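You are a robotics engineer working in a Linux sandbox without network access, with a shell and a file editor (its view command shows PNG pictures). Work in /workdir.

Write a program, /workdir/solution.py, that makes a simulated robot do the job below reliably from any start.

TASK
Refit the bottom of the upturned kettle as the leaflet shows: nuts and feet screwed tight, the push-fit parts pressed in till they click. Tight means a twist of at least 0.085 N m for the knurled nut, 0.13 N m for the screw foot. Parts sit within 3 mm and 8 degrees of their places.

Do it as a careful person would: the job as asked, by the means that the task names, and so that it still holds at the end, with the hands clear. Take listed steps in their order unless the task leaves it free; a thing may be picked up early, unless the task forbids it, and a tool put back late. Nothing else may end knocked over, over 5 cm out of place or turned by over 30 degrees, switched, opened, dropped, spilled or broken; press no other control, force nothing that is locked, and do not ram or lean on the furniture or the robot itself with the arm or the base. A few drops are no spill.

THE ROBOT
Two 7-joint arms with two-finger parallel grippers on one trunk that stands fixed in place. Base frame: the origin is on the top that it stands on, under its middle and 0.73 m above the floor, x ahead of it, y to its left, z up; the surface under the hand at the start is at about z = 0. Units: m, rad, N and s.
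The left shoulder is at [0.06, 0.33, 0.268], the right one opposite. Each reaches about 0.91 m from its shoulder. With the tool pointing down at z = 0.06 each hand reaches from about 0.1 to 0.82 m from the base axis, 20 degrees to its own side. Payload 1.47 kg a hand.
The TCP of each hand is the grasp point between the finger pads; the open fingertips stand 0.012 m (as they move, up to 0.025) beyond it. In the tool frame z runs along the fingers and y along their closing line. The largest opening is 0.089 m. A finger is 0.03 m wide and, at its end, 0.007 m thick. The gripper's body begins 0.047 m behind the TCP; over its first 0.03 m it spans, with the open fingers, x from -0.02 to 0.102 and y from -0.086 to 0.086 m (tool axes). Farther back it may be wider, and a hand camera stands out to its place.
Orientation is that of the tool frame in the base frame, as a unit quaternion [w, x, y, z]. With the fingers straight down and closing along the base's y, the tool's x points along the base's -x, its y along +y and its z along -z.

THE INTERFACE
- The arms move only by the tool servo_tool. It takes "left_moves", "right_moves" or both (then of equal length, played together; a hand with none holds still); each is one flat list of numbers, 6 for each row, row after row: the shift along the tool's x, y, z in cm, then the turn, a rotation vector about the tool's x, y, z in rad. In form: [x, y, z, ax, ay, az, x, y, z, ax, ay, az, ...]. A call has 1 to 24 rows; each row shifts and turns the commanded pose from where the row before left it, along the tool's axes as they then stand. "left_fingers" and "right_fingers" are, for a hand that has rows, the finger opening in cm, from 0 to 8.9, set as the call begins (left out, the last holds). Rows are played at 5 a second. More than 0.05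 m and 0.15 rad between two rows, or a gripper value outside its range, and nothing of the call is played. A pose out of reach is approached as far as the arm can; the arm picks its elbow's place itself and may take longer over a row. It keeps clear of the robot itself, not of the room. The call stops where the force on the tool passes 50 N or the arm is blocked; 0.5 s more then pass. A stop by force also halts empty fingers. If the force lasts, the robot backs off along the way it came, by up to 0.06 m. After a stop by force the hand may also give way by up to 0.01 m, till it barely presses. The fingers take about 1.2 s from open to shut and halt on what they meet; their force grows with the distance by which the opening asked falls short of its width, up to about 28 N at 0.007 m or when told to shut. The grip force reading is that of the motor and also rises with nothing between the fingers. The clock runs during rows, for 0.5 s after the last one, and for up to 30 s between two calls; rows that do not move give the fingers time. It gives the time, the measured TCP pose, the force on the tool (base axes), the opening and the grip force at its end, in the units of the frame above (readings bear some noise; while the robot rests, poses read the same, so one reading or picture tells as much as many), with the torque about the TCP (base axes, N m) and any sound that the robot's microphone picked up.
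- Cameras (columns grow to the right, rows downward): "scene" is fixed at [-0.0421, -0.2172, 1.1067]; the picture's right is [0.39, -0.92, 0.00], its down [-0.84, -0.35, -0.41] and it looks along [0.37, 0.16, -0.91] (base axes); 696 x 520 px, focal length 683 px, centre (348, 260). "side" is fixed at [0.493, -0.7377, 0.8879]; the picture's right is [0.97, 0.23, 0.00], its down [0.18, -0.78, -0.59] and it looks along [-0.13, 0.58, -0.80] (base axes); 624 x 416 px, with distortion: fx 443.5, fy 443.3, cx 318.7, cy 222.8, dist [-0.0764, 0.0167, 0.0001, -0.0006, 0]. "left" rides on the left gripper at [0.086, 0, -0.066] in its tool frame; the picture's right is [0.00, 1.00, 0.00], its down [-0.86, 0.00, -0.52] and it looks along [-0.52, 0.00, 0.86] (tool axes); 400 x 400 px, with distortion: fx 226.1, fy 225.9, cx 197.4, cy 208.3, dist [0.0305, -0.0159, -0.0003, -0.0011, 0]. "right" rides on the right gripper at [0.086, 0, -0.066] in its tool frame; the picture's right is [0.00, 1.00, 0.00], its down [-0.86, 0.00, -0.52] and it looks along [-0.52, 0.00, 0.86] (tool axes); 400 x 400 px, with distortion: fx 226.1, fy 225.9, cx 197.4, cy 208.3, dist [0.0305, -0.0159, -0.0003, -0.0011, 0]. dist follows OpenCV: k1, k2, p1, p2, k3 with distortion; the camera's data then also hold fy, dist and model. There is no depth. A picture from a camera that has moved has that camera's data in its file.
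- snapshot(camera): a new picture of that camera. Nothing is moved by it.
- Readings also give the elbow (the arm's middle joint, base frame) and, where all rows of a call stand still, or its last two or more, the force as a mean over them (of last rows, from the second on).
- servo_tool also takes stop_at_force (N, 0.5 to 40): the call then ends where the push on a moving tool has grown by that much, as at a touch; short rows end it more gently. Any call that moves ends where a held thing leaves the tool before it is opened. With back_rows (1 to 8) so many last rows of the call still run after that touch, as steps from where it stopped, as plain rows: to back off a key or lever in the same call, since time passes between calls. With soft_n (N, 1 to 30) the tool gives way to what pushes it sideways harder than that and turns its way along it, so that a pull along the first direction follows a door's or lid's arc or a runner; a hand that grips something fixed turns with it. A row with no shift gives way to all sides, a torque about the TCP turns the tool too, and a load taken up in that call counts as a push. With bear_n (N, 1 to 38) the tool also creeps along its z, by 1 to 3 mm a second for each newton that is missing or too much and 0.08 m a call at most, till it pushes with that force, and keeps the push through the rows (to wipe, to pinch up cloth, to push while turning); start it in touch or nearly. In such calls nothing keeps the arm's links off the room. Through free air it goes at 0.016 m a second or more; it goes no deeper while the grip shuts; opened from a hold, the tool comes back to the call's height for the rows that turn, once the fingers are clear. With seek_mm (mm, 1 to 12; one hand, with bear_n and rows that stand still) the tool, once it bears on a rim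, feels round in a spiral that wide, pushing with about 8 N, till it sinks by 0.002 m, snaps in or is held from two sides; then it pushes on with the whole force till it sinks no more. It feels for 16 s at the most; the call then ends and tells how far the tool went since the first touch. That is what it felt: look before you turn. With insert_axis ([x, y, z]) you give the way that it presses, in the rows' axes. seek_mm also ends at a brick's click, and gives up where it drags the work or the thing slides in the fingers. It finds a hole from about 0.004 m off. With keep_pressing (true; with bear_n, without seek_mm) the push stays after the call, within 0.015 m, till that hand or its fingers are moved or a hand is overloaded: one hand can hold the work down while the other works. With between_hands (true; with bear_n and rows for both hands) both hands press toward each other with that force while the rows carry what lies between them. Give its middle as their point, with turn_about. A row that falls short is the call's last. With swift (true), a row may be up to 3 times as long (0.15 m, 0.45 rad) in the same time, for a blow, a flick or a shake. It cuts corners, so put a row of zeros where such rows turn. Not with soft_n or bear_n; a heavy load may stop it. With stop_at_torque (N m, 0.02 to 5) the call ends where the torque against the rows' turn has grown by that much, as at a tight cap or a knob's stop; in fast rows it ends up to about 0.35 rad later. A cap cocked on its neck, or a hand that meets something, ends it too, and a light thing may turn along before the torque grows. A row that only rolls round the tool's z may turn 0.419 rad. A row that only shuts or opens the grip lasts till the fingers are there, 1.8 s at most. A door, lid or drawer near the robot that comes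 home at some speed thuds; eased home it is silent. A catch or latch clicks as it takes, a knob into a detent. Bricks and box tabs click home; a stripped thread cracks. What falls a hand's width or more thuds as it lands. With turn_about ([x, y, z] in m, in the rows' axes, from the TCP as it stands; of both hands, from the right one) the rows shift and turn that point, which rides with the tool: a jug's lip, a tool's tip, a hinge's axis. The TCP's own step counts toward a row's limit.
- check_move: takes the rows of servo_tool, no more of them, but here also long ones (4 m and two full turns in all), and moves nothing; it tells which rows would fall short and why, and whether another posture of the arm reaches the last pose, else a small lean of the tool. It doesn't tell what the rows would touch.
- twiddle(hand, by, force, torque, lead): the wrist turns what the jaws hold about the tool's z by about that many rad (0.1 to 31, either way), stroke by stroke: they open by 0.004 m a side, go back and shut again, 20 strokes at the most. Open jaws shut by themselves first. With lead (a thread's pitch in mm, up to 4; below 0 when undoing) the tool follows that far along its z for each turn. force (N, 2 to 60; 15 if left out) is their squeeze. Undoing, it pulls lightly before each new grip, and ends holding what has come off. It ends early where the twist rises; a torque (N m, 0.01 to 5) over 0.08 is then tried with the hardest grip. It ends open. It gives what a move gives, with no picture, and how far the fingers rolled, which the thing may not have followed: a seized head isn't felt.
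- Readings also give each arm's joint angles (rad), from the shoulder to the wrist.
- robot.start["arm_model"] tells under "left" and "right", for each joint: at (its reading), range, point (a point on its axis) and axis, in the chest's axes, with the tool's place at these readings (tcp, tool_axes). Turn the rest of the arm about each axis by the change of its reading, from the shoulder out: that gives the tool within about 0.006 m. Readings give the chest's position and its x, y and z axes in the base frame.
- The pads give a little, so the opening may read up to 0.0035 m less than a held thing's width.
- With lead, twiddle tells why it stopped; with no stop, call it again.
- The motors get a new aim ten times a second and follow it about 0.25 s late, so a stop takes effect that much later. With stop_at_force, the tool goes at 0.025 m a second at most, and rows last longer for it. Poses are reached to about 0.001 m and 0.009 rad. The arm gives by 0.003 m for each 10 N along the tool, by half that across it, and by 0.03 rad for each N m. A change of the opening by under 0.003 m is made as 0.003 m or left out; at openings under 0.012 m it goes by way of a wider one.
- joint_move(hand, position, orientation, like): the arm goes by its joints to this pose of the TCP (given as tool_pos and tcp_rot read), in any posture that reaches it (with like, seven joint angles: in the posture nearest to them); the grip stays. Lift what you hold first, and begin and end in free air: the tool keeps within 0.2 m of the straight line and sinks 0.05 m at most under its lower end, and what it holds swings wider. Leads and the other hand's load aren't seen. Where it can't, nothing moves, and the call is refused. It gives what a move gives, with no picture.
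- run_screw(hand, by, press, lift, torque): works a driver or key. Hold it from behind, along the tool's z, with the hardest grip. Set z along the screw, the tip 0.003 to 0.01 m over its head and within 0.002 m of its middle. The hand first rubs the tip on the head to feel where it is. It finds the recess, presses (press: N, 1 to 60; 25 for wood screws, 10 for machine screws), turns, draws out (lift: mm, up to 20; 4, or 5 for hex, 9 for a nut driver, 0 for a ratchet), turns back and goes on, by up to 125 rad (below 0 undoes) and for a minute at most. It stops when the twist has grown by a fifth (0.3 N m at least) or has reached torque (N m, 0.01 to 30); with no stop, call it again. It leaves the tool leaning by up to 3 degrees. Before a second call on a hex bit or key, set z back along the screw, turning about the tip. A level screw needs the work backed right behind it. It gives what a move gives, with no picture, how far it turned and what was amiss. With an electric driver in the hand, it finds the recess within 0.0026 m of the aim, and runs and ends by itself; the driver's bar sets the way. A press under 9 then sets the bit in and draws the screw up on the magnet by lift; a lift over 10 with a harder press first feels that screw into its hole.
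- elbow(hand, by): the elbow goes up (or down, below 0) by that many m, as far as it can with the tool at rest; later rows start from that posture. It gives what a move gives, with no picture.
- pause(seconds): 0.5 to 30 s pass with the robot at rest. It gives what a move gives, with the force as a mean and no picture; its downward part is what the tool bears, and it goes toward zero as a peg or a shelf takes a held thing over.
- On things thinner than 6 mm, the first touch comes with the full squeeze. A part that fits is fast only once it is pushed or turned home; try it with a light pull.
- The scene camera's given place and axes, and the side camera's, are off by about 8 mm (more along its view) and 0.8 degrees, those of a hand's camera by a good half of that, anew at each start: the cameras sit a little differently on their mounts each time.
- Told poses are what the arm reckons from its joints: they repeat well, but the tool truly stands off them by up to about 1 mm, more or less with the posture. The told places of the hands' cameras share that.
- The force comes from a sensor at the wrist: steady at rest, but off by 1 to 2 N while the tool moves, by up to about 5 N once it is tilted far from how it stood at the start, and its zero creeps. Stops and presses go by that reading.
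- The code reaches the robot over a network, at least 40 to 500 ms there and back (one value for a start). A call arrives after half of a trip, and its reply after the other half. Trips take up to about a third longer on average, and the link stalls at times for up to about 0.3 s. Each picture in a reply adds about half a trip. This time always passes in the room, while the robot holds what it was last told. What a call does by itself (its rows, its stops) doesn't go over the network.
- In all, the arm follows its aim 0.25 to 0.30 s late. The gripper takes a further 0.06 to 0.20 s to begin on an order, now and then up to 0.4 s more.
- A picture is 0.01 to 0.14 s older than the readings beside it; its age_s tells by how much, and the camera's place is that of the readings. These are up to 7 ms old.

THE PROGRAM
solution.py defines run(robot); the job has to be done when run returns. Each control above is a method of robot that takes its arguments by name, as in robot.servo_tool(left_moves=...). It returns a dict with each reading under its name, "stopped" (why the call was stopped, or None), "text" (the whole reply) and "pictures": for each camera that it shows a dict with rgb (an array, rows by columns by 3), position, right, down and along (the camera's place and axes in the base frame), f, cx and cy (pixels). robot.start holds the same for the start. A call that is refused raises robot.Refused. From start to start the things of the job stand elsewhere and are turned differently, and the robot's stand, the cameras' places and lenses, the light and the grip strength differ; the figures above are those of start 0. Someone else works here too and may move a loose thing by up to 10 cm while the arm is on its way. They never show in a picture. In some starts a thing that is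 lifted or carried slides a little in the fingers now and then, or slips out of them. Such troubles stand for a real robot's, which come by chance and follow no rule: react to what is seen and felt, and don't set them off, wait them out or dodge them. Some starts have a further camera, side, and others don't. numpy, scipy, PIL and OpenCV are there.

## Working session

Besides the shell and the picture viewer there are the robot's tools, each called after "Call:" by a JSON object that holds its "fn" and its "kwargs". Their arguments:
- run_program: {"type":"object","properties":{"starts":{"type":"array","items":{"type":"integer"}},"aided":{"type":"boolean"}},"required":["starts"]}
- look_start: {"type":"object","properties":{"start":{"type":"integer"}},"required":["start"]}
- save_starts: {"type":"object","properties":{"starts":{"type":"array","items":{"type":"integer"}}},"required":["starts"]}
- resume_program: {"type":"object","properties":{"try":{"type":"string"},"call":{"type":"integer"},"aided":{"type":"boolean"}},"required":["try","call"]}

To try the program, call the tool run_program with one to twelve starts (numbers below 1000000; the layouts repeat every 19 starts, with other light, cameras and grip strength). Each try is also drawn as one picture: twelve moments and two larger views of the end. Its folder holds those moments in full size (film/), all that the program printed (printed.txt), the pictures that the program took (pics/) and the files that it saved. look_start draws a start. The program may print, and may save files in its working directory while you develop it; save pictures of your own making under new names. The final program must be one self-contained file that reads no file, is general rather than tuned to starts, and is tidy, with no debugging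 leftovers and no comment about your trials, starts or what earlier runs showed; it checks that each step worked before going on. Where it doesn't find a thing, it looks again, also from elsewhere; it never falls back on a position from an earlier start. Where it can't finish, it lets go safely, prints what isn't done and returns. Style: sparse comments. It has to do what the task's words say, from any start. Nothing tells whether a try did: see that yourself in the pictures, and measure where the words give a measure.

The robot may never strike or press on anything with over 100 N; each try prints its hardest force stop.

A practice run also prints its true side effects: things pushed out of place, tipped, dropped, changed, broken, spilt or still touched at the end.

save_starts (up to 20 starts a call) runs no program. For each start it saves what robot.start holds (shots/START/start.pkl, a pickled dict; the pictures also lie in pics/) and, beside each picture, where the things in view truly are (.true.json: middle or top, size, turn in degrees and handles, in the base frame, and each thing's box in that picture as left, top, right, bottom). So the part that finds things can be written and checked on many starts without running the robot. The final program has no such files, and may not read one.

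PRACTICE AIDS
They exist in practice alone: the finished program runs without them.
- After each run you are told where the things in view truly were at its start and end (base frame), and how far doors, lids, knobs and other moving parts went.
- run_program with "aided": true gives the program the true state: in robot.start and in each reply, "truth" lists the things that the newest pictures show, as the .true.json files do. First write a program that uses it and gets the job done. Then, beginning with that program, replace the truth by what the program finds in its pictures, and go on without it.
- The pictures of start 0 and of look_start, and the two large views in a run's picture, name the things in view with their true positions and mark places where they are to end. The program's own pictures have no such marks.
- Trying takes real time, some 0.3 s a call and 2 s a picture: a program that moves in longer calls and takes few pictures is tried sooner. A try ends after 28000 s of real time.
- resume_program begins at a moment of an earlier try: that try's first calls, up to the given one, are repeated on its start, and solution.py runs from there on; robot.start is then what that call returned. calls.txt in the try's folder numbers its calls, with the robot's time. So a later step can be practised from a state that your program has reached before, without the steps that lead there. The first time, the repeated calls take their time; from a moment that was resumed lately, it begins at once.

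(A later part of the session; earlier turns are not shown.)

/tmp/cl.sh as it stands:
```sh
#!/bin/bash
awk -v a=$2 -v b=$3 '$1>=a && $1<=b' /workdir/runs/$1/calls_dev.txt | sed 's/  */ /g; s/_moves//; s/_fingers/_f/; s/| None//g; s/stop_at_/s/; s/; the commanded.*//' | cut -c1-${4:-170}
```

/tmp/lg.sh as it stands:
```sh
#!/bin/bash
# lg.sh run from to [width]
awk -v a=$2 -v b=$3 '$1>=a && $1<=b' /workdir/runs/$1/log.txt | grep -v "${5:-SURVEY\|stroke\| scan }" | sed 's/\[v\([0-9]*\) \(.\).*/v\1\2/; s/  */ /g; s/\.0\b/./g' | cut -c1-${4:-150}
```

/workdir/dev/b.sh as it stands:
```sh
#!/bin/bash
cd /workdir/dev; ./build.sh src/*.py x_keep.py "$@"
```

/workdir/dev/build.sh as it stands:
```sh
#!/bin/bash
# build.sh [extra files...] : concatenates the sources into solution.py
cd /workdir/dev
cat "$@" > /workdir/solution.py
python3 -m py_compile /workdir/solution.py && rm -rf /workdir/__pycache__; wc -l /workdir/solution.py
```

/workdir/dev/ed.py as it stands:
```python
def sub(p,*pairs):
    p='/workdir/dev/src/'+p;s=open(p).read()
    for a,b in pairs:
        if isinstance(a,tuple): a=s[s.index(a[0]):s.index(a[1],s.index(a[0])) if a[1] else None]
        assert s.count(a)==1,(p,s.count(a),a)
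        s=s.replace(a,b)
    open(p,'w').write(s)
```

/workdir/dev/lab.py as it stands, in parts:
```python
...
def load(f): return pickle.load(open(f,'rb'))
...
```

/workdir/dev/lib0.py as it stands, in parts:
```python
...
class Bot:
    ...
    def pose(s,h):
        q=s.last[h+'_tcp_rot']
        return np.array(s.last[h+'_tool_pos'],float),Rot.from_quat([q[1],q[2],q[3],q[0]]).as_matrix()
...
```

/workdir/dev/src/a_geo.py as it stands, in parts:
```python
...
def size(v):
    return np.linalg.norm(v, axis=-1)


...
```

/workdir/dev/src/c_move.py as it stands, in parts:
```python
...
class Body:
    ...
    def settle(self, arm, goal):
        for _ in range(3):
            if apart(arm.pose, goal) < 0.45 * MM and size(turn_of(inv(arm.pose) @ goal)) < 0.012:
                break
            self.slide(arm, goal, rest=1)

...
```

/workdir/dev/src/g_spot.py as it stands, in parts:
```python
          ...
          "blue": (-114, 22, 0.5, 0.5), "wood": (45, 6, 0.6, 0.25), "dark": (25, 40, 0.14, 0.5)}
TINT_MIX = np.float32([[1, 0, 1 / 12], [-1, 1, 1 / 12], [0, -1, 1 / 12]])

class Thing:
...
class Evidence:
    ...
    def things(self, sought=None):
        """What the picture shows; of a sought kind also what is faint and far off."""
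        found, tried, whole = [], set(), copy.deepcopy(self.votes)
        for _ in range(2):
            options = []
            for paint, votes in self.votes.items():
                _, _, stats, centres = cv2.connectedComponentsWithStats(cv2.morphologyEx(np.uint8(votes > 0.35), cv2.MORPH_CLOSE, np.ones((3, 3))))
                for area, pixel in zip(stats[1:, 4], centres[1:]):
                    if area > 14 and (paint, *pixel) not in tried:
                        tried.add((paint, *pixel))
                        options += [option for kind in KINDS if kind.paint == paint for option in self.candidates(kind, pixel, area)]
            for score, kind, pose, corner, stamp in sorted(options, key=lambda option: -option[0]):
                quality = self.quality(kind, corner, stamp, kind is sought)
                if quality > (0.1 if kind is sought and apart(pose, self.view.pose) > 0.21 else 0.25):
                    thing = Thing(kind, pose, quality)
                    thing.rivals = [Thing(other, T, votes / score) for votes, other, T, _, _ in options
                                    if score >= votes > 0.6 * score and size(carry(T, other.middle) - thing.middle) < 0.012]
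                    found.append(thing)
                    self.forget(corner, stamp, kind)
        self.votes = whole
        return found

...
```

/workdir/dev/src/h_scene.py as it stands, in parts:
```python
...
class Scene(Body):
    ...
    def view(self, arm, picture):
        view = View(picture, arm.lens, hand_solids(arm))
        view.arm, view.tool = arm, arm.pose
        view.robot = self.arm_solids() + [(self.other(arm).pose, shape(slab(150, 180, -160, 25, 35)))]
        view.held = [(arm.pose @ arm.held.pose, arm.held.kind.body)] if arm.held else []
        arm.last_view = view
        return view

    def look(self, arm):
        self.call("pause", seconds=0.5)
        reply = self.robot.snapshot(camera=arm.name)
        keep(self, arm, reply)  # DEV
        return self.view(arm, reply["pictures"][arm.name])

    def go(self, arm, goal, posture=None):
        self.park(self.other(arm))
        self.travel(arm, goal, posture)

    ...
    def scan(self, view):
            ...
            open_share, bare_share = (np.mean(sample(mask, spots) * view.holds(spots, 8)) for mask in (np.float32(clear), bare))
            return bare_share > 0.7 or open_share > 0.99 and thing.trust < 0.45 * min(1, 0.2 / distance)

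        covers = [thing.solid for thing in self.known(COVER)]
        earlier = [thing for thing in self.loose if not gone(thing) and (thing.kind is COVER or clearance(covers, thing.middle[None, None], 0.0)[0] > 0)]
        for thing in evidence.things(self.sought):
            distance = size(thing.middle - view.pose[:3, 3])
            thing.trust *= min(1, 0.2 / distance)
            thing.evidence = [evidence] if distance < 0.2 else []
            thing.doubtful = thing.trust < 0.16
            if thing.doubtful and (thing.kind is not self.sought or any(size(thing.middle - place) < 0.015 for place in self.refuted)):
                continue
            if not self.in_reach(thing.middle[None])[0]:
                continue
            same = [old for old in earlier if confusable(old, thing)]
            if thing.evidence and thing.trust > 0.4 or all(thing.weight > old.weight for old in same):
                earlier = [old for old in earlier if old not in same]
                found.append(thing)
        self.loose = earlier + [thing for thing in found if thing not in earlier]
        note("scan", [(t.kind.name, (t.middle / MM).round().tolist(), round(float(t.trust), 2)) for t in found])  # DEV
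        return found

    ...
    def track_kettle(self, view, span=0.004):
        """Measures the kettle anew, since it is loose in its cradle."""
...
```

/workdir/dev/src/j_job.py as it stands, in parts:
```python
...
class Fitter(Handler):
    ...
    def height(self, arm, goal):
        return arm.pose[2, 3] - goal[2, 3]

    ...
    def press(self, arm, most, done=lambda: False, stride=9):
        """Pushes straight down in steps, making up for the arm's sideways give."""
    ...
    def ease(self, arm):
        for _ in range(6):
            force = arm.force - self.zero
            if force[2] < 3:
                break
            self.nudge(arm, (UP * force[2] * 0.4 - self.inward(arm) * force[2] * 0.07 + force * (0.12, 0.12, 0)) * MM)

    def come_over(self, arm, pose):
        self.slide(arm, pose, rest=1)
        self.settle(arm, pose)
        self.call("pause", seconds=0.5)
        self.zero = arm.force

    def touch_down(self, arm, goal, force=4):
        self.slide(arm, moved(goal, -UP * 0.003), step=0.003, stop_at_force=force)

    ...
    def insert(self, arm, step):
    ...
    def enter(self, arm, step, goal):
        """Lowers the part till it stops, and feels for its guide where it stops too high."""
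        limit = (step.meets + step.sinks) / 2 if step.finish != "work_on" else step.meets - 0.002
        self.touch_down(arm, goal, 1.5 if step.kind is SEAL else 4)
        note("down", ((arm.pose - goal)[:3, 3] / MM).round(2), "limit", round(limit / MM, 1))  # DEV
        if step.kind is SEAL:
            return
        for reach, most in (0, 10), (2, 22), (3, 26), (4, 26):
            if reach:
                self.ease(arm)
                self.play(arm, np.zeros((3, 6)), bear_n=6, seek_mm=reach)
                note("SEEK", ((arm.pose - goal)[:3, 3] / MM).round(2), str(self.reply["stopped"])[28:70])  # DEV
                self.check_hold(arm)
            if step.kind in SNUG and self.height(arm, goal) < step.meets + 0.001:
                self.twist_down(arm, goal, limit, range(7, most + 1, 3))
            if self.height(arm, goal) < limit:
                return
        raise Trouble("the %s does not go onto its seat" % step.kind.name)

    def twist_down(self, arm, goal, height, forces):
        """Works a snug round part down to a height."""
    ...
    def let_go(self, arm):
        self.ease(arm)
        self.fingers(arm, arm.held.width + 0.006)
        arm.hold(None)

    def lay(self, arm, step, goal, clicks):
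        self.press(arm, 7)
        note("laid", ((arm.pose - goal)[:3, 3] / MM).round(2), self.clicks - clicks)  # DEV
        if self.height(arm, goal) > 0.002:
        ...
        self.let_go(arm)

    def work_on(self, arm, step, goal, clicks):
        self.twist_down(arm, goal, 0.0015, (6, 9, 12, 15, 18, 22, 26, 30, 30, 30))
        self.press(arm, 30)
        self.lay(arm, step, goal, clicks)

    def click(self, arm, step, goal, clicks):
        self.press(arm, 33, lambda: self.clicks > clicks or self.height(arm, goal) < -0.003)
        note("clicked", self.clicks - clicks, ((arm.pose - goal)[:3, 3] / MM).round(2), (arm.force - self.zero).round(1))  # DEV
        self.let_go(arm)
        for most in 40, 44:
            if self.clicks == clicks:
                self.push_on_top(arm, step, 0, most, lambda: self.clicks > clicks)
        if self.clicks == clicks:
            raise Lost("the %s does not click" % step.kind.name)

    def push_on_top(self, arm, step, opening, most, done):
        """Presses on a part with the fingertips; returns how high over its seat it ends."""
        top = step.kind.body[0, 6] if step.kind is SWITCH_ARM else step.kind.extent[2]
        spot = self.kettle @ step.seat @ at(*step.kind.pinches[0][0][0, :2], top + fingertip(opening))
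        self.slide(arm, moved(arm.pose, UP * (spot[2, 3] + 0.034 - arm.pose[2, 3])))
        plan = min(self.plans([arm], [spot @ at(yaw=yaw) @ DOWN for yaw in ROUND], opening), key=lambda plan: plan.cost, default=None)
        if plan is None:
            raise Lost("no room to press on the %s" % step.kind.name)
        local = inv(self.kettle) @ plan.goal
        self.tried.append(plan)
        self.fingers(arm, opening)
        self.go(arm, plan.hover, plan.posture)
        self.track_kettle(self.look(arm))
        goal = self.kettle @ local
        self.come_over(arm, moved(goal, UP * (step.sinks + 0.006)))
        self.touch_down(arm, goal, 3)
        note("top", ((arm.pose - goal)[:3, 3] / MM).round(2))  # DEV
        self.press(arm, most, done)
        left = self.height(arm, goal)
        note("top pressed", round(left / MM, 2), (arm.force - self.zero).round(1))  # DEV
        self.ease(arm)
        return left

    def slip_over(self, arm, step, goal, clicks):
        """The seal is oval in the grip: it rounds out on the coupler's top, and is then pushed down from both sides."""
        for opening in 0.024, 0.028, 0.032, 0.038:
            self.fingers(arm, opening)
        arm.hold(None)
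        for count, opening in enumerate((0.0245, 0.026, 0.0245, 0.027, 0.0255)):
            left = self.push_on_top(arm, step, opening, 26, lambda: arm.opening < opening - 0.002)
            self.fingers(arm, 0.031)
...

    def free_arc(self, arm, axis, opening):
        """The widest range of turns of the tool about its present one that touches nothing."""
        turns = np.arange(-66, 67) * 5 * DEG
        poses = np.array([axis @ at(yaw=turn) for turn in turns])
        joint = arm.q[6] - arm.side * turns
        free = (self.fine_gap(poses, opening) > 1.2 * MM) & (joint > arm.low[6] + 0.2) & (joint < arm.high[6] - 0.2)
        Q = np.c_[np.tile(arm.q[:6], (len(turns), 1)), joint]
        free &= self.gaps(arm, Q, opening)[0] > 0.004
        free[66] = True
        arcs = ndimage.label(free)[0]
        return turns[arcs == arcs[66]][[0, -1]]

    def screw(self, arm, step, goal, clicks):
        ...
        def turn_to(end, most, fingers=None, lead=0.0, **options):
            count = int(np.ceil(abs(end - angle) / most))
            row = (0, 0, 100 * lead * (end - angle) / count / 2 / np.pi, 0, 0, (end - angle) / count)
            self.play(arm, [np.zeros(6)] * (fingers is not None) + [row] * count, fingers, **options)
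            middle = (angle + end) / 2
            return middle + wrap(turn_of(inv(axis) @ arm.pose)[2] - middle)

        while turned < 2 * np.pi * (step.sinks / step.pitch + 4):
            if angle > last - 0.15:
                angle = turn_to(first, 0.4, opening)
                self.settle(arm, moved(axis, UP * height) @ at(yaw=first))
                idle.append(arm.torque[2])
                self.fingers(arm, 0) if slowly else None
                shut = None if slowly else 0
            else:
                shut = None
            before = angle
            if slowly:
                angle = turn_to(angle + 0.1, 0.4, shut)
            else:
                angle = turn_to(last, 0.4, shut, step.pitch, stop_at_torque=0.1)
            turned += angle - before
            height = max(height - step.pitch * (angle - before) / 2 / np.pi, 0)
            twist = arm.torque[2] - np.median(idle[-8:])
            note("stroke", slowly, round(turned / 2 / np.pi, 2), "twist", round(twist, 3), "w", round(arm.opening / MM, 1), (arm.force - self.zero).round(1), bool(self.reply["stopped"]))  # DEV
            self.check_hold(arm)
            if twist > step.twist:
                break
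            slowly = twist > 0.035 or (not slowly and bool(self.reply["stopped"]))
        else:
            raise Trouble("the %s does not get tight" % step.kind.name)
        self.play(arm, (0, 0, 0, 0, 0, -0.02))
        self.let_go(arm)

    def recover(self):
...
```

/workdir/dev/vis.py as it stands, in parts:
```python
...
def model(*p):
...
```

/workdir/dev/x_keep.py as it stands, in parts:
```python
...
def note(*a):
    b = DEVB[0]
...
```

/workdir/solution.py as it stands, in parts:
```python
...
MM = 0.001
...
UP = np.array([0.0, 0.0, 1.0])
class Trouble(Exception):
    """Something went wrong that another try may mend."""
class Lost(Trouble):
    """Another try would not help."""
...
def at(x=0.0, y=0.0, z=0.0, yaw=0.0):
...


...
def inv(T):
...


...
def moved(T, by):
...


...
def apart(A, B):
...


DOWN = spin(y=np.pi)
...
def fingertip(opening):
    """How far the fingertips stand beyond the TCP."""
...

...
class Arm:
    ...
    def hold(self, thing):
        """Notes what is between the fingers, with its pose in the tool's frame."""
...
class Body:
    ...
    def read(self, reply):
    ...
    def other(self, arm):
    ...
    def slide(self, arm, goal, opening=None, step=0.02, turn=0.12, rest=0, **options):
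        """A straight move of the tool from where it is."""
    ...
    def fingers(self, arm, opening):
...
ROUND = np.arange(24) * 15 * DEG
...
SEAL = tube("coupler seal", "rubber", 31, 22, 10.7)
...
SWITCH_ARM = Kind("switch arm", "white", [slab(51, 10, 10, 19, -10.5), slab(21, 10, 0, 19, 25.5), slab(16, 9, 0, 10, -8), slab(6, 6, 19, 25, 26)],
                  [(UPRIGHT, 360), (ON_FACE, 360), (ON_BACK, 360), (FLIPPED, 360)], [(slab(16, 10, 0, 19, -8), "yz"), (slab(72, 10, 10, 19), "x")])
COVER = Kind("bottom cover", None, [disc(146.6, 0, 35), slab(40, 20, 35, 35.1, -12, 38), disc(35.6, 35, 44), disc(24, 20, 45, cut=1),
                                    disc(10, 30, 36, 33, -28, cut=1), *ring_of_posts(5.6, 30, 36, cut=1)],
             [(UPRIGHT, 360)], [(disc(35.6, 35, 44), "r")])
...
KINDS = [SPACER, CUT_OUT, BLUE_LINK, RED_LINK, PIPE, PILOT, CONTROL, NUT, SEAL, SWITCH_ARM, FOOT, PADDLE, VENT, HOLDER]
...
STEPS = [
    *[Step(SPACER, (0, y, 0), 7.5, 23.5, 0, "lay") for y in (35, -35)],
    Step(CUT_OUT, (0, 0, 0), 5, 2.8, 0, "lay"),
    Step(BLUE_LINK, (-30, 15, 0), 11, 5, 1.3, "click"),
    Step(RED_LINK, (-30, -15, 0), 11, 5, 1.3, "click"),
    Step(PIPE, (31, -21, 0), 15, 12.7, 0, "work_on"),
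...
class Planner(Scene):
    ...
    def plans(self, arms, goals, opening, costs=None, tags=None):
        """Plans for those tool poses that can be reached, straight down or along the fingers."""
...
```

View /tmp/a.png

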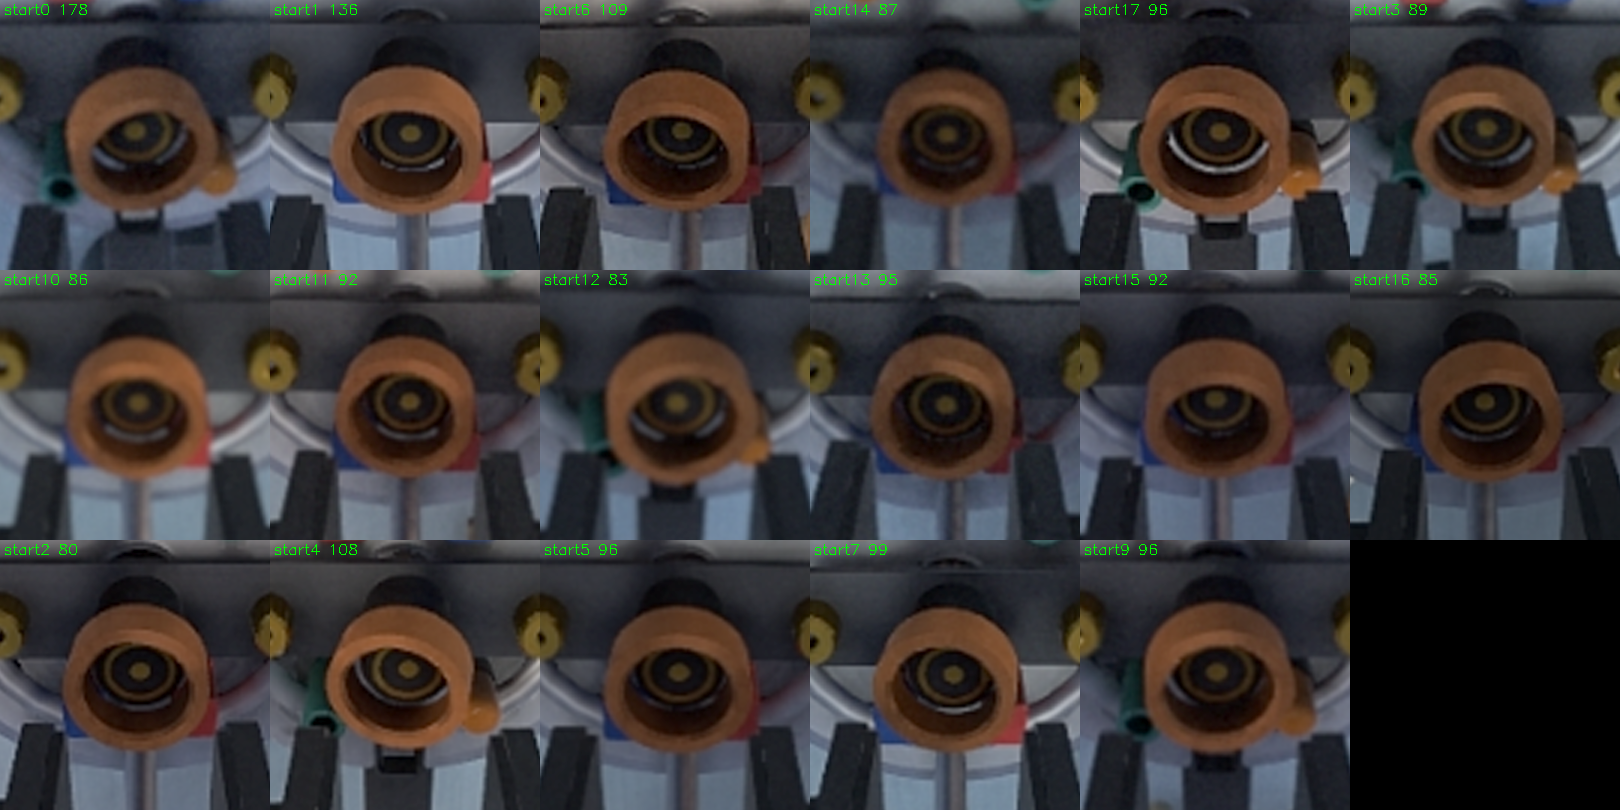

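```bash
cd /workdir && cat > /tmp/e.py <<'E'
import sys;sys.path.insert(0,'dev')
from ed import sub
sub('g_spot.py',
 ("TINT_MIX = ", "CLOSE = 0.215\nTINT_MIX = "),
 ("apart(pose, self.view.pose) > 0.21 else","apart(pose, self.view.pose) > CLOSE else"))
sub('h_scene.py',
 ("if distance < 0.2 else []","if distance < CLOSE else []"),
 ("            if thing.evidence and thing.trust > 0.4 or all(thing.weight > old.weight for old in same):",
  "            plain = thing.trust > 0.4 or thing.trust > 0.22 and all(old.kind is thing.kind for old in same)\n"
  "            if thing.evidence and plain or all(thing.weight > old.weight for old in same):"))
sub('j_job.py',
 (("    def click(self","    def free_arc"),'''    def click(self, arm, step, goal, clicks):
        self.press(arm, 33, lambda: self.clicks > clicks or self.height(arm, goal) < -0.003)
        note("clicked", self.clicks - clicks, ((arm.pose - goal)[:3, 3] / MM).round(2), (arm.force - self.zero).round(1))  # DEV
        self.let_go(arm)
        for most in 40, 44:
            if self.clicks == clicks:
                self.push_top(arm, self.reach_top(arm, step, 0), step.sinks, most, lambda: self.clicks > clicks)
        if self.clicks == clicks:
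            raise Lost("the %s does not click" % step.kind.name)

    def reach_top(self, arm, step, opening):
        """Brings the fingertips over a part; returns the pose in which they would rest on it once it is seated."""
        top = step.kind.body[0, 6] if step.kind is SWITCH_ARM else step.kind.extent[2]
        spot = self.kettle @ step.seat @ at(*step.kind.pinches[0][0][0, :2], top + fingertip(opening))
        self.slide(arm, moved(arm.pose, UP * (spot[2, 3] + 0.034 - arm.pose[2, 3])))
        plan = min(self.plans([arm], [spot @ at(yaw=yaw) @ DOWN for yaw in ROUND], opening), key=lambda plan: plan.cost, default=None)
        if plan is None:
            raise Lost("no room to press on the %s" % step.kind.name)
        local = inv(self.kettle) @ plan.goal
        self.tried.append(plan)
        self.fingers(arm, opening)
        self.go(arm, plan.hover, plan.posture)
        self.track_kettle(self.look(arm))
        return self.kettle @ local

    def push_top(self, arm, goal, height, most, done=lambda: False):
        """Presses with the fingertips on a part that stands about so high over its seat; returns how high it ends."""
        self.come_over(arm, moved(goal, UP * (height + 0.005)))
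        self.touch_down(arm, goal, 3)
        note("top", ((arm.pose - goal)[:3, 3] / MM).round(2))  # DEV
        self.press(arm, most, done)
        left = self.height(arm, goal)
        note("top pressed", round(left / MM, 2), (arm.force - self.zero).round(1), round(arm.opening / MM, 1))  # DEV
        self.ease(arm)
        return left

    def slip_over(self, arm, step, goal, clicks):
        """The seal is oval in the grip and rounds out on the coupler's top."""
        for opening in 0.024, 0.028, 0.032, 0.038:
            self.fingers(arm, opening)
        arm.hold(None)
        self.push_seal(arm, step)

    def push_seal(self, arm, step):
        """Presses the seal level and flush with the coupler's top, then down from both sides."""
        left, flush = step.meets, step.meets - SEAL.extent[2]
        for count, opening in enumerate((0.0245, 0.026, 0.0245, 0.027, 0.0255)):
            goal = self.reach_top(arm, step, opening)
            if left > flush - 0.004:
                self.fingers(arm, 0.014)
                left = self.push_top(arm, goal, step.meets, 20, lambda: self.height(arm, goal) < flush)
                self.slide(arm, moved(goal, UP * (left + 0.005)))
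                self.look(arm)  # DEV
                self.fingers(arm, opening)
            left = self.push_top(arm, goal, left, 26, lambda: arm.opening < opening - 0.002)
            self.fingers(arm, 0.031)
            if left < -0.006:
                raise Trouble("the seal is not on the coupler")
            if left < (0.0015 if count else 0.0007):
                return
        raise Lost("the seal does not go down")

'''))
E
python3 /tmp/e.py && cat > dev/res.py <<'E'
"""res.py RUN n 'body of work(self)' : builds solution.py to resume from picture n of a run."""
import sys,pickle,base64,zlib,glob,re
run,n,body=sys.argv[1],int(sys.argv[2]),sys.argv[3]
p=pickle.load(open(f'/workdir/runs/{run}/v{n:03d}.pkl','rb'))
blob=base64.b64encode(zlib.compress(pickle.dumps((p['scene'],p['hand'],p['state'],pickle.load(open(f'/workdir/runs/{run}/model.pkl','rb')))))).decode()
src=''.join(open(f).read() for f in sorted(glob.glob('/workdir/dev/src/*.py')))+open('/workdir/dev/x_keep.py').read()
src+=f'''
import base64
SC, HAND, STATE, MODEL = pickle.loads(zlib.decompress(base64.b64decode("{blob}")))
KN = {{k.name: k for k in KINDS + [COVER]}}
_run = run
def run(robot):
    class R:
        Refused = robot.Refused
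        start = {{**STATE, **robot.start, 'arm_model': MODEL}}
        def __getattr__(self, name): return getattr(robot, name)
    _run(R())
def work(self):
    b, sc = self, SC
    b.kettle, b.leaflet, b.walls, b.room, b.bare = sc['kettle'], sc['leaflet'], sc['walls'], sc['room'], sc['bare']
    b.fitted = STEPS[:sc['fitted']]; b.loose = [Thing(KN[k], T, t) for k, T, t in sc['loose']]
    for a, q in zip(b.arms, sc['parking']): a.lens = sc['lens'][a.name]; a.parking = q
    arm = b.arms[HAND == 'right']; step = STEPS[min(sc['fitted'], 17)]
    if sc['held']: t = Thing(KN[sc['held'][0]], sc['held'][1], 1); t.width = sc['held'][2]; arm.hold(t)
    self.look(self.other(arm)); self.look(arm)
'''+''.join('    '+l+'\n' for l in body.split('\n'))+'Fitter.work = work\n'
open('/workdir/solution.py','w').write(src);compile(src,'s','exec')
print([l for l in open(f'/workdir/runs/{run}/log.txt') if f'[v{n:03d}' in l])
E
python3 dev/res.py 035_start4 108 'self.push_seal(arm, step); self.slide(arm, moved(arm.pose, UP*0.05)); self.look(arm)'; sed -n 924,930p runs/035_start4/calls.txt | cut -c1-150
```

```text
[' 1330.0  927 [v108 right real 1804 cpu 109]\n']
924 1327.9 s servo_tool
925 1328.8 s joint_move
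926 1330.0 s pause
927 1330.1 s snapshot
928 1331.6 s servo_tool
929 1332.7 s servo_tool
930 1333.8 s pause
```

Call:
{"fn": "resume_program", "kwargs": {"try": "035_start4", "call": 927, "aided": true}}

```text
start 4: the program ran to its end; ended at 1411 s after 80 calls; force stops 0; side effects: none; picture: runs/036_start4/film.png
truly, at the start (base frame, m): thermal cut-out middle [0.446, 0.204, 0.007], turned -171.0 degrees; kettle control middle [0.419, 0.126, 0.015], turned -50.0 degrees; ceramic spacer middle [0.524, -0.021, 0.007], turned 177.0 degrees; ceramic spacer middle [0.535, 0.104, 0.007], turned 134.0 degrees; steam pipe middle [0.207, 0.123, 0.013], turned -18.0 degrees; coupler seal middle [0.396, -0.196, 0.006], turned -23.0 degrees; bottom cover middle [0.635, -0.245, 0.022], turned 7.0 degrees; knurled nut middle [0.272, 0.028, 0.006], turned -108.0 degrees; knurled nut middle [0.237, 0.02, 0.006], turned -137.0 degrees; red link middle [0.501, 0.334, 0.006], turned 60.0 degrees; blue link middle [0.253, 0.093, 0.006], turned -121.0 degrees; pilot light middle [0.285, 0.322, 0.006], turned 161.0 degrees; switch arm middle [0.52, -0.209, 0.005], turned 93.0 degrees; switch paddle middle [0.185, 0.009, 0.006], turned -2.0 degrees; screw foot middle [0.29, -0.184, 0.007], turned 2.0 degrees; screw foot middle [0.244, -0.092, 0.007], turned -69.0 degrees
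truly, at the end (base frame, m): thermal cut-out middle [0.406, -0.019, 0.161], turned 159.0 degrees; kettle control middle [0.406, -0.018, 0.182], turned -91.0 degrees; ceramic spacer middle [0.371, -0.019, 0.161], turned 103.0 degrees; ceramic spacer middle [0.441, -0.019, 0.161], turned 129.0 degrees; steam pipe middle [0.384, -0.049, 0.167], turned -5.0 degrees; coupler seal middle [0.406, -0.018, 0.177], turned -52.0 degrees; bottom cover middle [0.635, -0.245, 0.022], turned 7.0 degrees; knurled nut middle [0.441, -0.019, 0.177], turned -153.0 degrees; knurled nut middle [0.371, -0.018, 0.177], turned -150.0 degrees; red link middle [0.391, 0.011, 0.166], turned 91.0 degrees; blue link middle [0.421, 0.011, 0.166], turned -90.0 degrees; pilot light middle [0.426, -0.049, 0.166], turned -48.0 degrees; switch arm middle [0.52, -0.209, 0.005], turned 93.0 degrees; switch paddle middle [0.185, 0.009, 0.006], turned -2.0 degrees; screw foot middle [0.29, -0.184, 0.007], turned 2.0 degrees; screw foot middle [0.244, -0.092, 0.007], turned -69.0 degrees
Not done: coupler seal, switch arm, bottom cover, screw foot, screw foot, screw foot, switch paddle, vent cap
sim 1411 real 1630 cpu 3 seeks 0
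```

```bash
cd /workdir; /tmp/lg.sh 036_start4 0 9999 130; /tmp/cl.sh 036_start4 1340 1400 120 | head -70
```

```text
 1331.3 2 v001l
 1332.7 4 v002r
 1336.8 9 v003r
 1336.8 9 kettle [406.44 -19.55] -91.26 0.6
 1345.5 16 top [-0.04 0.35 24.74]
 1349.9 21 top pressed 21.74 [ 1.4 -1.6 18.2] 14.
 1353.6 26 v004r
 1362. 33 top [-0.14 0.65 18.14]
 1364.4 35 top pressed 17.24 [ 3.8 -0.4 7.4] 18.5
 1371. 42 v005r
 1371. 42 kettle [405.98 -19.42] -90.63 0.64
 1379.1 48 top [-0.58 -0.48 16.79]
 1381.7 51 top pressed 14.29 [-0.8 -1. 11.9] 13.5
 1385.5 56 v006r
 1392.8 62 top [ 0.42 -0.28 14.49]
 1401.4 72 top pressed -0.61 [-3. -2.3 25.4] 27.2
 1404.7 75 STOPPED stopped in row 1 (right hand): the held thing left the tool; the commanded pose is now the measured one
 1408.2 79 v007r
 1340.8 12 servo r p [405.6 -19.2 237.7] w 14.0 g 0.0 F [-0.2 0.4 -0.4] M [-0.07 -0.02 0.01] {'right': 2}  
 1341.9 13 servo r p [407. -19.7 238.7] w 14.0 g 0.1 F [-0.1 0.4 -0.1] M [-0.09 0.01 0.01] {'right': 2}  
 1342.9 14 servo r p [406.7 -19.6 238.5] w 14.0 g 0.1 F [-0.2 0.5 -0.2] M [-0.09 -0.01 0.01] {'right': 2}  
 1344.1 15 pause r p [406.8 -19.8 238.5] w 14.0 g 0.1 F [-0.2 0.6 -0.2] M [-0.11 0. 0.01] {'seconds': 0.5}  
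 1345.5 16 servo r p [406.4 -19.2 232.7] w 13.5 g 0.2 F [-0.4 0.3 0.6] M [-0.08 0.04 0.01] {'sforce': 3, 'right': 12} | 
 1346.4 17 servo r p [406.6 -19.3 232.5] w 14.0 g 0.1 F [-0.1 0.4 4.4] M [-0.01 -0.06 0.03] {'right': 1}  
 1347.3 18 servo r p [407.2 -19.2 230.9] w 14.0 g 0.3 F [0.7 0.4 7. ] M [-0.05 -0.06 0.02] {'right': 1}  
 1348.2 19 servo r p [408. -19. 230.2] w 14.0 g 0.2 F [ 0.4 -1. 10.9] M [-0.07 -0.13 0.01] {'right': 1}  
 1349.0 20 servo r p [408.5 -19. 229.7] w 14.0 g 0.1 F [ 1.6 -0.2 14.7] M [-0.06 -0.15 0.04] {'right': 1}  
 1349.9 21 servo r p [408.6 -18.8 229.7] w 14.0 g 0.7 F [ 1.2 -1. 18. ] M [-0.13 -0.11 -0.01] {'right': 1}  
 1350.8 22 servo r p [407. -19.8 226.7] w 14.0 g 0.8 F [1.8 1.9 3.4] M [ 0.02 -0.06 0.02] {'right': 1}  
 1351.6 23 servo r p [406.7 -20. 226.2] w 14.0 g 0.1 F [0.9 1.3 1. ] M [-0.04 -0.04 0.01] {'right': 1}  
 1352.5 24 servo r p [405.8 -19.7 233.3] w 14.0 g 0.1 F [-0.3 0.4 -0.2] M [-0.08 -0.02 0.02] {'right': 1}  
 1353.6 25 pause r p [406.1 -19.6 233.4] w 14.0 g 0.1 F [ 0.1 0.6 -0.2] M [-0.09 0.03 0.02] {'seconds': 0.5}  
 1354.9 27 servo r p [406.1 -19.6 233.4] w 24.8 g 0.1 F [-0.2 0.5 0. ] M [-0.08 -0.01 0.02] {'right': 1, 'right_f': 2.45
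 1356.0 28 servo r p [406.1 -18.7 234.7] w 24.8 g 0.0 F [-0.3 0.3 -0.3] M [-0.06 -0.02 0.01] {'right': 2}  
 1357.0 29 servo r p [406.7 -20.4 234.8] w 24.8 g 0.0 F [-0.2 0.5 -0.3] M [-0.1 -0.01 0.02] {'right': 2}  
 1358.1 30 servo r p [406.7 -20.3 234.8] w 24.8 g 0.0 F [-0.3 0.3 0. ] M [-0.07 -0.03 0.02] {'right': 2}  
 1359.2 31 servo r p [405.5 -18.9 234.8] w 24.8 g 0.0 F [-0.3 0.3 -0.1] M [-0.07 -0.03 0.01] {'right': 2}  
 1360.3 32 pause r p [405.6 -19. 234.8] w 24.8 g 0.1 F [-0.1 0.4 0.1] M [-0.07 -0.01 0.01] {'seconds': 0.5}  
 1362.0 33 servo r p [406.3 -18.9 226.1] w 24.8 g 0.0 F [-0.6 -0.1 0.6] M [-0.11 0.02 0. ] {'sforce': 3, 'right': 10} | 
 1362.8 34 servo r p [406.5 -18.8 225.9] w 24.8 g 0.1 F [-1.4 -1.2 4.6] M [-0.11 0.07 0.01] {'right': 1}  
 1364.4 35 servo r p [407.7 -18.9 225.2] w 18.5 g 3.8 F [3.7 0. 7.5] M [-0.12 -0.12 0.01] {'right': 1}  
 1365.3 36 servo r p [407. -18.8 223.9] w 24.8 g 0.1 F [0. 1.5 3. ] M [-0.06 0.02 0.01] {'right': 1}  
 1366.3 37 servo r p [406.1 -19.2 223.7] w 30.7 g 0.1 F [-0.5 -0.1 3.2] M [-0.1 -0.01 0.01] {'right': 1, 'right_f': 3.1}
 1367.2 38 servo r p [406.5 -19.8 239.5] w 30.7 g 0.1 F [-0.1 0.1 -0.2] M [-0.04 0.01 0.01] {'right': 1}  
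 1368.4 39 servo r p [406.7 -19.7 239.8] w 25.5 g 0.0 F [-0.4 0.2 -0.2] M [-0.05 -0.04 0.02] {'right': 1, 'right_f': 2.6
 1369.8 40 joint r p [406.3 -20.2 258.3] w 25.5 g 0.0 F [-0.3 -0.2 -0.1] M [ 0.01 -0.03 0.01] {}  
 1371.0 41 pause r p [406.2 -20.2 258. ] w 25.5 g 0.0 F [-0.1 0. 0.1] M [-0.01 0.01 0.01] {'seconds': 0.5}  
 1372.8 43 servo r p [406.2 -20.2 258. ] w 13.5 g 0.1 F [-0.1 -0.2 0. ] M [0.01 0.01 0.01] {'right': 1, 'right_f': 1.4} 
 1373.8 44 servo r p [406.3 -18.4 238.1] w 13.5 g 0.1 F [-0.2 0. 0.2] M [-0.02 -0.01 0.02] {'right': 2}  
 1374.9 45 servo r p [406.3 -19.8 238.2] w 13.5 g 0.1 F [0.1 0.4 0.2] M [-0.08 0.04 0.01] {'right': 2}  
 1376.0 46 servo r p [406.2 -19.7 238.2] w 13.5 g 0.1 F [0.2 0.2 0.3] M [-0.05 0.06 0.02] {'right': 2}  
 1377.1 47 pause r p [406.2 -19.7 238.2] w 13.5 g 0.0 F [0. 0.3 0.4] M [-0.06 0.03 0.02] {'seconds': 0.5}  
 1379.1 48 servo r p [405.4 -19.9 224.7] w 13.5 g 0.0 F [-0.5 -0.5 1.3] M [-0.06 0.11 0.01] {'sforce': 3, 'right': 12} |
 1380.0 49 servo r p [405.7 -19.7 224.6] w 13.5 g 0.0 F [-1. -1. 4.9] M [-0.08 0.09 0.02] {'right': 1}  
 1380.9 50 servo r p [405.6 -19.6 224.4] w 14.0 g 0.1 F [-1.4 -1.3 10.3] M [-0.04 0.1 0.02] {'right': 1}  
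 1381.7 51 servo r p [405.7 -19.3 222.2] w 13.5 g 0.2 F [-0.8 -0.7 12.3] M [-0.09 0.07 0.01] {'right': 1}  
 1382.6 52 servo r p [405.7 -19.3 222.2] w 13.5 g 0.1 F [-0.3 0.1 5.8] M [-0.05 -0.01 0.02] {'right': 1}  
 1383.5 53 servo r p [405.2 -19.8 222.3] w 14.0 g 0.2 F [0. 2. 2.2] M [-0.01 -0.01 0.02] {'right': 1}  
 1384.3 54 servo r p [405.5 -19.6 224.9] w 13.5 g 0.1 F [-0.2 0.8 0. ] M [-0.11 -0.01 0.01] {'right': 1}  
 1385.5 55 pause r p [405.9 -19.6 225.8] w 13.5 g 0.0 F [0. 0.3 0.4] M [-0.07 0.03 0.01] {'seconds': 0.5}  
 1387.0 57 servo r p [405.9 -19.6 225.7] w 25.5 g 0.0 F [0.1 0.3 0.3] M [-0.06 0.04 0.02] {'right': 1, 'right_f': 2.6}  
 1388.0 58 servo r p [405.9 -20. 226.9] w 25.5 g 0.1 F [ 0. 0.8 -0.2] M [-0.14 0.02 0.01] {'right': 2}  
 1389.1 59 servo r p [405.9 -19.1 228.1] w 25.5 g 0.0 F [0. 0.1 0.1] M [-0.04 0.03 0.01] {'right': 2}  
 1390.2 60 servo r p [406.2 -19.1 227.2] w 25.5 g 0.1 F [0.1 0.6 0.2] M [-0.12 0.04 0.02] {'right': 2}  
 1391.3 61 pause r p [406.1 -19.1 227.2] w 25.5 g 0.1 F [0.1 0.5 0.1] M [-0.11 0.04 0.01] {'seconds': 0.5}  
 1392.8 62 servo r p [406.4 -19.7 222.4] w 25.5 g 0.1 F [-0.7 -0.8 1.4] M [-0.05 0.05 0. ] {'sforce': 3, 'right': 8} | s
 1393.6 63 servo r p [406.5 -19.5 222.2] w 25.5 g 0.0 F [ 0.6 -1.1 4.7] M [-0.05 -0.02 0. ] {'right': 1}  
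 1394.5 64 servo r p [406.7 -19.4 221.9] w 26.5 g 1.4 F [-1. -1.2 10.7] M [-0.1 0.06 0.01] {'right': 1}  
 1395.4 65 servo r p [406.7 -19.4 219.9] w 26.5 g 1.9 F [-0.9 -1.7 12.5] M [-0.19 0.07 0. ] {'right': 1}  
 1396.2 66 servo r p [406.6 -19.6 216.7] w 26.5 g 0.9 F [-0.7 -1.2 12.4] M [-0.06 0.03 0.01] {'right': 1}  
 1397.1 67 servo r p [406.5 -19.7 212.5] w 26.0 g 1.5 F [-0.1 -0.7 12.3] M [-0.03 0.02 0.01] {'right': 1}  
 1398.0 68 servo r p [406.8 -19.8 209. ] w 26.5 g 0.9 F [-0.2 -0.6 11.7] M [-0.06 0.04 0.02] {'right': 1}  
 1398.8 69 servo r p [406.5 -19.5 207.6] w 26.5 g 1.6 F [-0.1 -1.6 15.6] M [-0.11 0.07 0.02] {'right': 1}  
 1399.7 70 servo r p [406.3 -19.6 207.5] w 26.7 g 2.5 F [-1.5 -1.9 20.7] M [-0.16 0.14 0.02] {'right': 1}  
```

```bash
cd /workdir && cat > /tmp/e.py <<'E'
import sys;sys.path.insert(0,'dev')
from ed import sub
sub('j_job.py',
 (("            if left > flush - 0.004:","            left = self.push_top(arm, goal, left, 26"),'''            if left > flush - 0.004:
                self.fingers(arm, 0.014)
                self.push_top(arm, goal, step.meets, 6)
                self.twist_down(arm, goal, flush + 0.0007, (12, 16, 20, 24, 24, 24))
                self.ease(arm)
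                left = self.height(arm, goal)
                self.slide(arm, moved(goal, UP * (left + 0.005)))
                self.fingers(arm, opening)
'''),
 ("(0, 10), (2, 22), (3, 26), (4, 26):","(0, 10), (2, 16), (3, 19), (4, 19):"),
 (("    def work_on(self","    def click(self"),'''    def work_on(self, arm, step, goal, clicks):
        """The pipe may catch on the heater beside it, and is then tried further inward."""
        inward = (self.kettle - goal)[:3, 3] * (1, 1, 0)
        for shift, most in (0.6, 9), (1.1, 12), (1.5, 15), (0, 18):
            self.twist_down(arm, goal, 0.0015, range(6, most + 1, 3))
            if self.height(arm, goal) < 0.0015:
                self.press(arm, 22)
                break
            self.ease(arm)
            self.settle(arm, moved(goal, UP * (self.height(arm, goal) + 0.002) + inward / size(inward) * shift * MM))
        self.lay(arm, step, goal, clicks)

'''))
E
python3 /tmp/e.py; for r in runs/03[45]_start*; do echo $r $(awk '/ stroke /{t=$5; w=$7} / (STEP|TROUBLE) /{if(t!="")printf "%s/%s ", t, w; t=""}' $r/log.txt); done; grep -h -B3 -A3 "HEARD" runs/035_start{4,9}/log.txt | cut -c1-170
```

```text
runs/034_start14 6.14/0.15 6.21/0.15 6.12/0.25 6.08/0.24 6.15/0.22
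runs/034_start17 6.23/0.22 6.13/0.17
runs/034_start18
runs/034_start3 6.09/0.18 6.02/0.155 6.05/0.22 6.04/0.23 6.02/0.29
runs/034_start7
runs/034_start8
runs/035_start10 6.17/0.185 6.14/0.2 6.1/0.29 6.11/0.23 6.09/0.23
runs/035_start11 6.21/0.175 6.08/0.17 6.05/0.28 6.01/0.24 6.04/0.23
runs/035_start12 6.15/0.15 6.16/0.19 6.02/0.32 6.02/0.22 6.08/0.25
runs/035_start13 6.15/0.18 6.19/0.19 6.11/0.225 6.08/0.25 6.06/0.22
runs/035_start15 6.15/0.15 6.18/0.16 6.15/0.32 6.08/0.225 6.11/0.25
runs/035_start16 6.13/0.23 6.17/0.17 6.04/0.33 6.03/0.25 6.14/0.21
runs/035_start2 6.1/0.15 6.1/0.18
runs/035_start4 6.26/0.16 6.27/0.145
runs/035_start5 6.22/0.155 6.17/0.2 6.03/0.28 6.09/0.26 6.39/0.23
runs/035_start7 6.24/0.15 6.14/0.165 6.11/0.27 6.05/0.22 6.05/0.23
runs/035_start8
runs/035_start9 6.08/0.15 6.2/0.19 6.04/0.25 6.02/0.26 6.14/0.32
  619.1  431 plan pilot light right cost 1.09 0.69 lean 0 [0. 1. 0.] [286.5 321.7   6. ] [0. 1. 0.]
  627.5  437 pick width 11.5 of 12.0 off [-0.79  0.43 -0.32]
  628.7  439 [v074 right real 830 cpu 83]
  634.3  441 HEARD thud
  634.3  441 STOPPED stopped (right hand): the held thing left the tool; the commanded pose is now the measured one
  634.3  441 TROUBLE stopped (right hand): the held thing left the tool; the commanded pose is now the measured one
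  634.3  441 TROUBLE the pilot light slipped out
--
 1362.6  941 plan bottom cover right cost 1.78 0.49 lean 0 final [ 491.  -340.5   22. ] [0. 0. 1.]
 1368.1  944 pick width 34.7 of 35.6 off [ 0.11 -0.32 -0.25]
 1369.2  946 [v112 right real 1868 cpu 116]
 1372.8  948 HEARD thud
 1372.8  948 STOPPED stopped (right hand): the held thing left the tool; the commanded pose is now the measured one
 1372.8  948 TROUBLE stopped (right hand): the held thing left the tool; the commanded pose is now the measured one
 1372.8  948 TROUBLE the bottom cover slipped out
```

```bash
cd /workdir && cat > /tmp/e.py <<'E'
import sys;sys.path.insert(0,'dev')
from ed import sub
sub('j_job.py',
 (("            if angle > last - 0.15:","            before = angle"),'''            shut = None
            if angle > last - 0.15:
                angle = turn_to(first, 0.4, opening)
                self.settle(arm, moved(axis, UP * height) @ at(yaw=first))
                idle.append(arm.torque[2])
                if slowly:
                    self.fingers(arm, 0)
                else:
                    shut = 0
'''),
 ('''            if twist > step.twist:
                break
''','''            if twist > step.twist:
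                if height < 1.5 * step.pitch:
                    break
                last = angle - 0.3
                if last < first + 0.4:
                    self.let_go(arm)
                    raise Lost("the %s jams before it is down" % step.kind.name)
'''))
E
python3 /tmp/e.py; dev/b.sh
```

```text
2208 /workdir/solution.py
```

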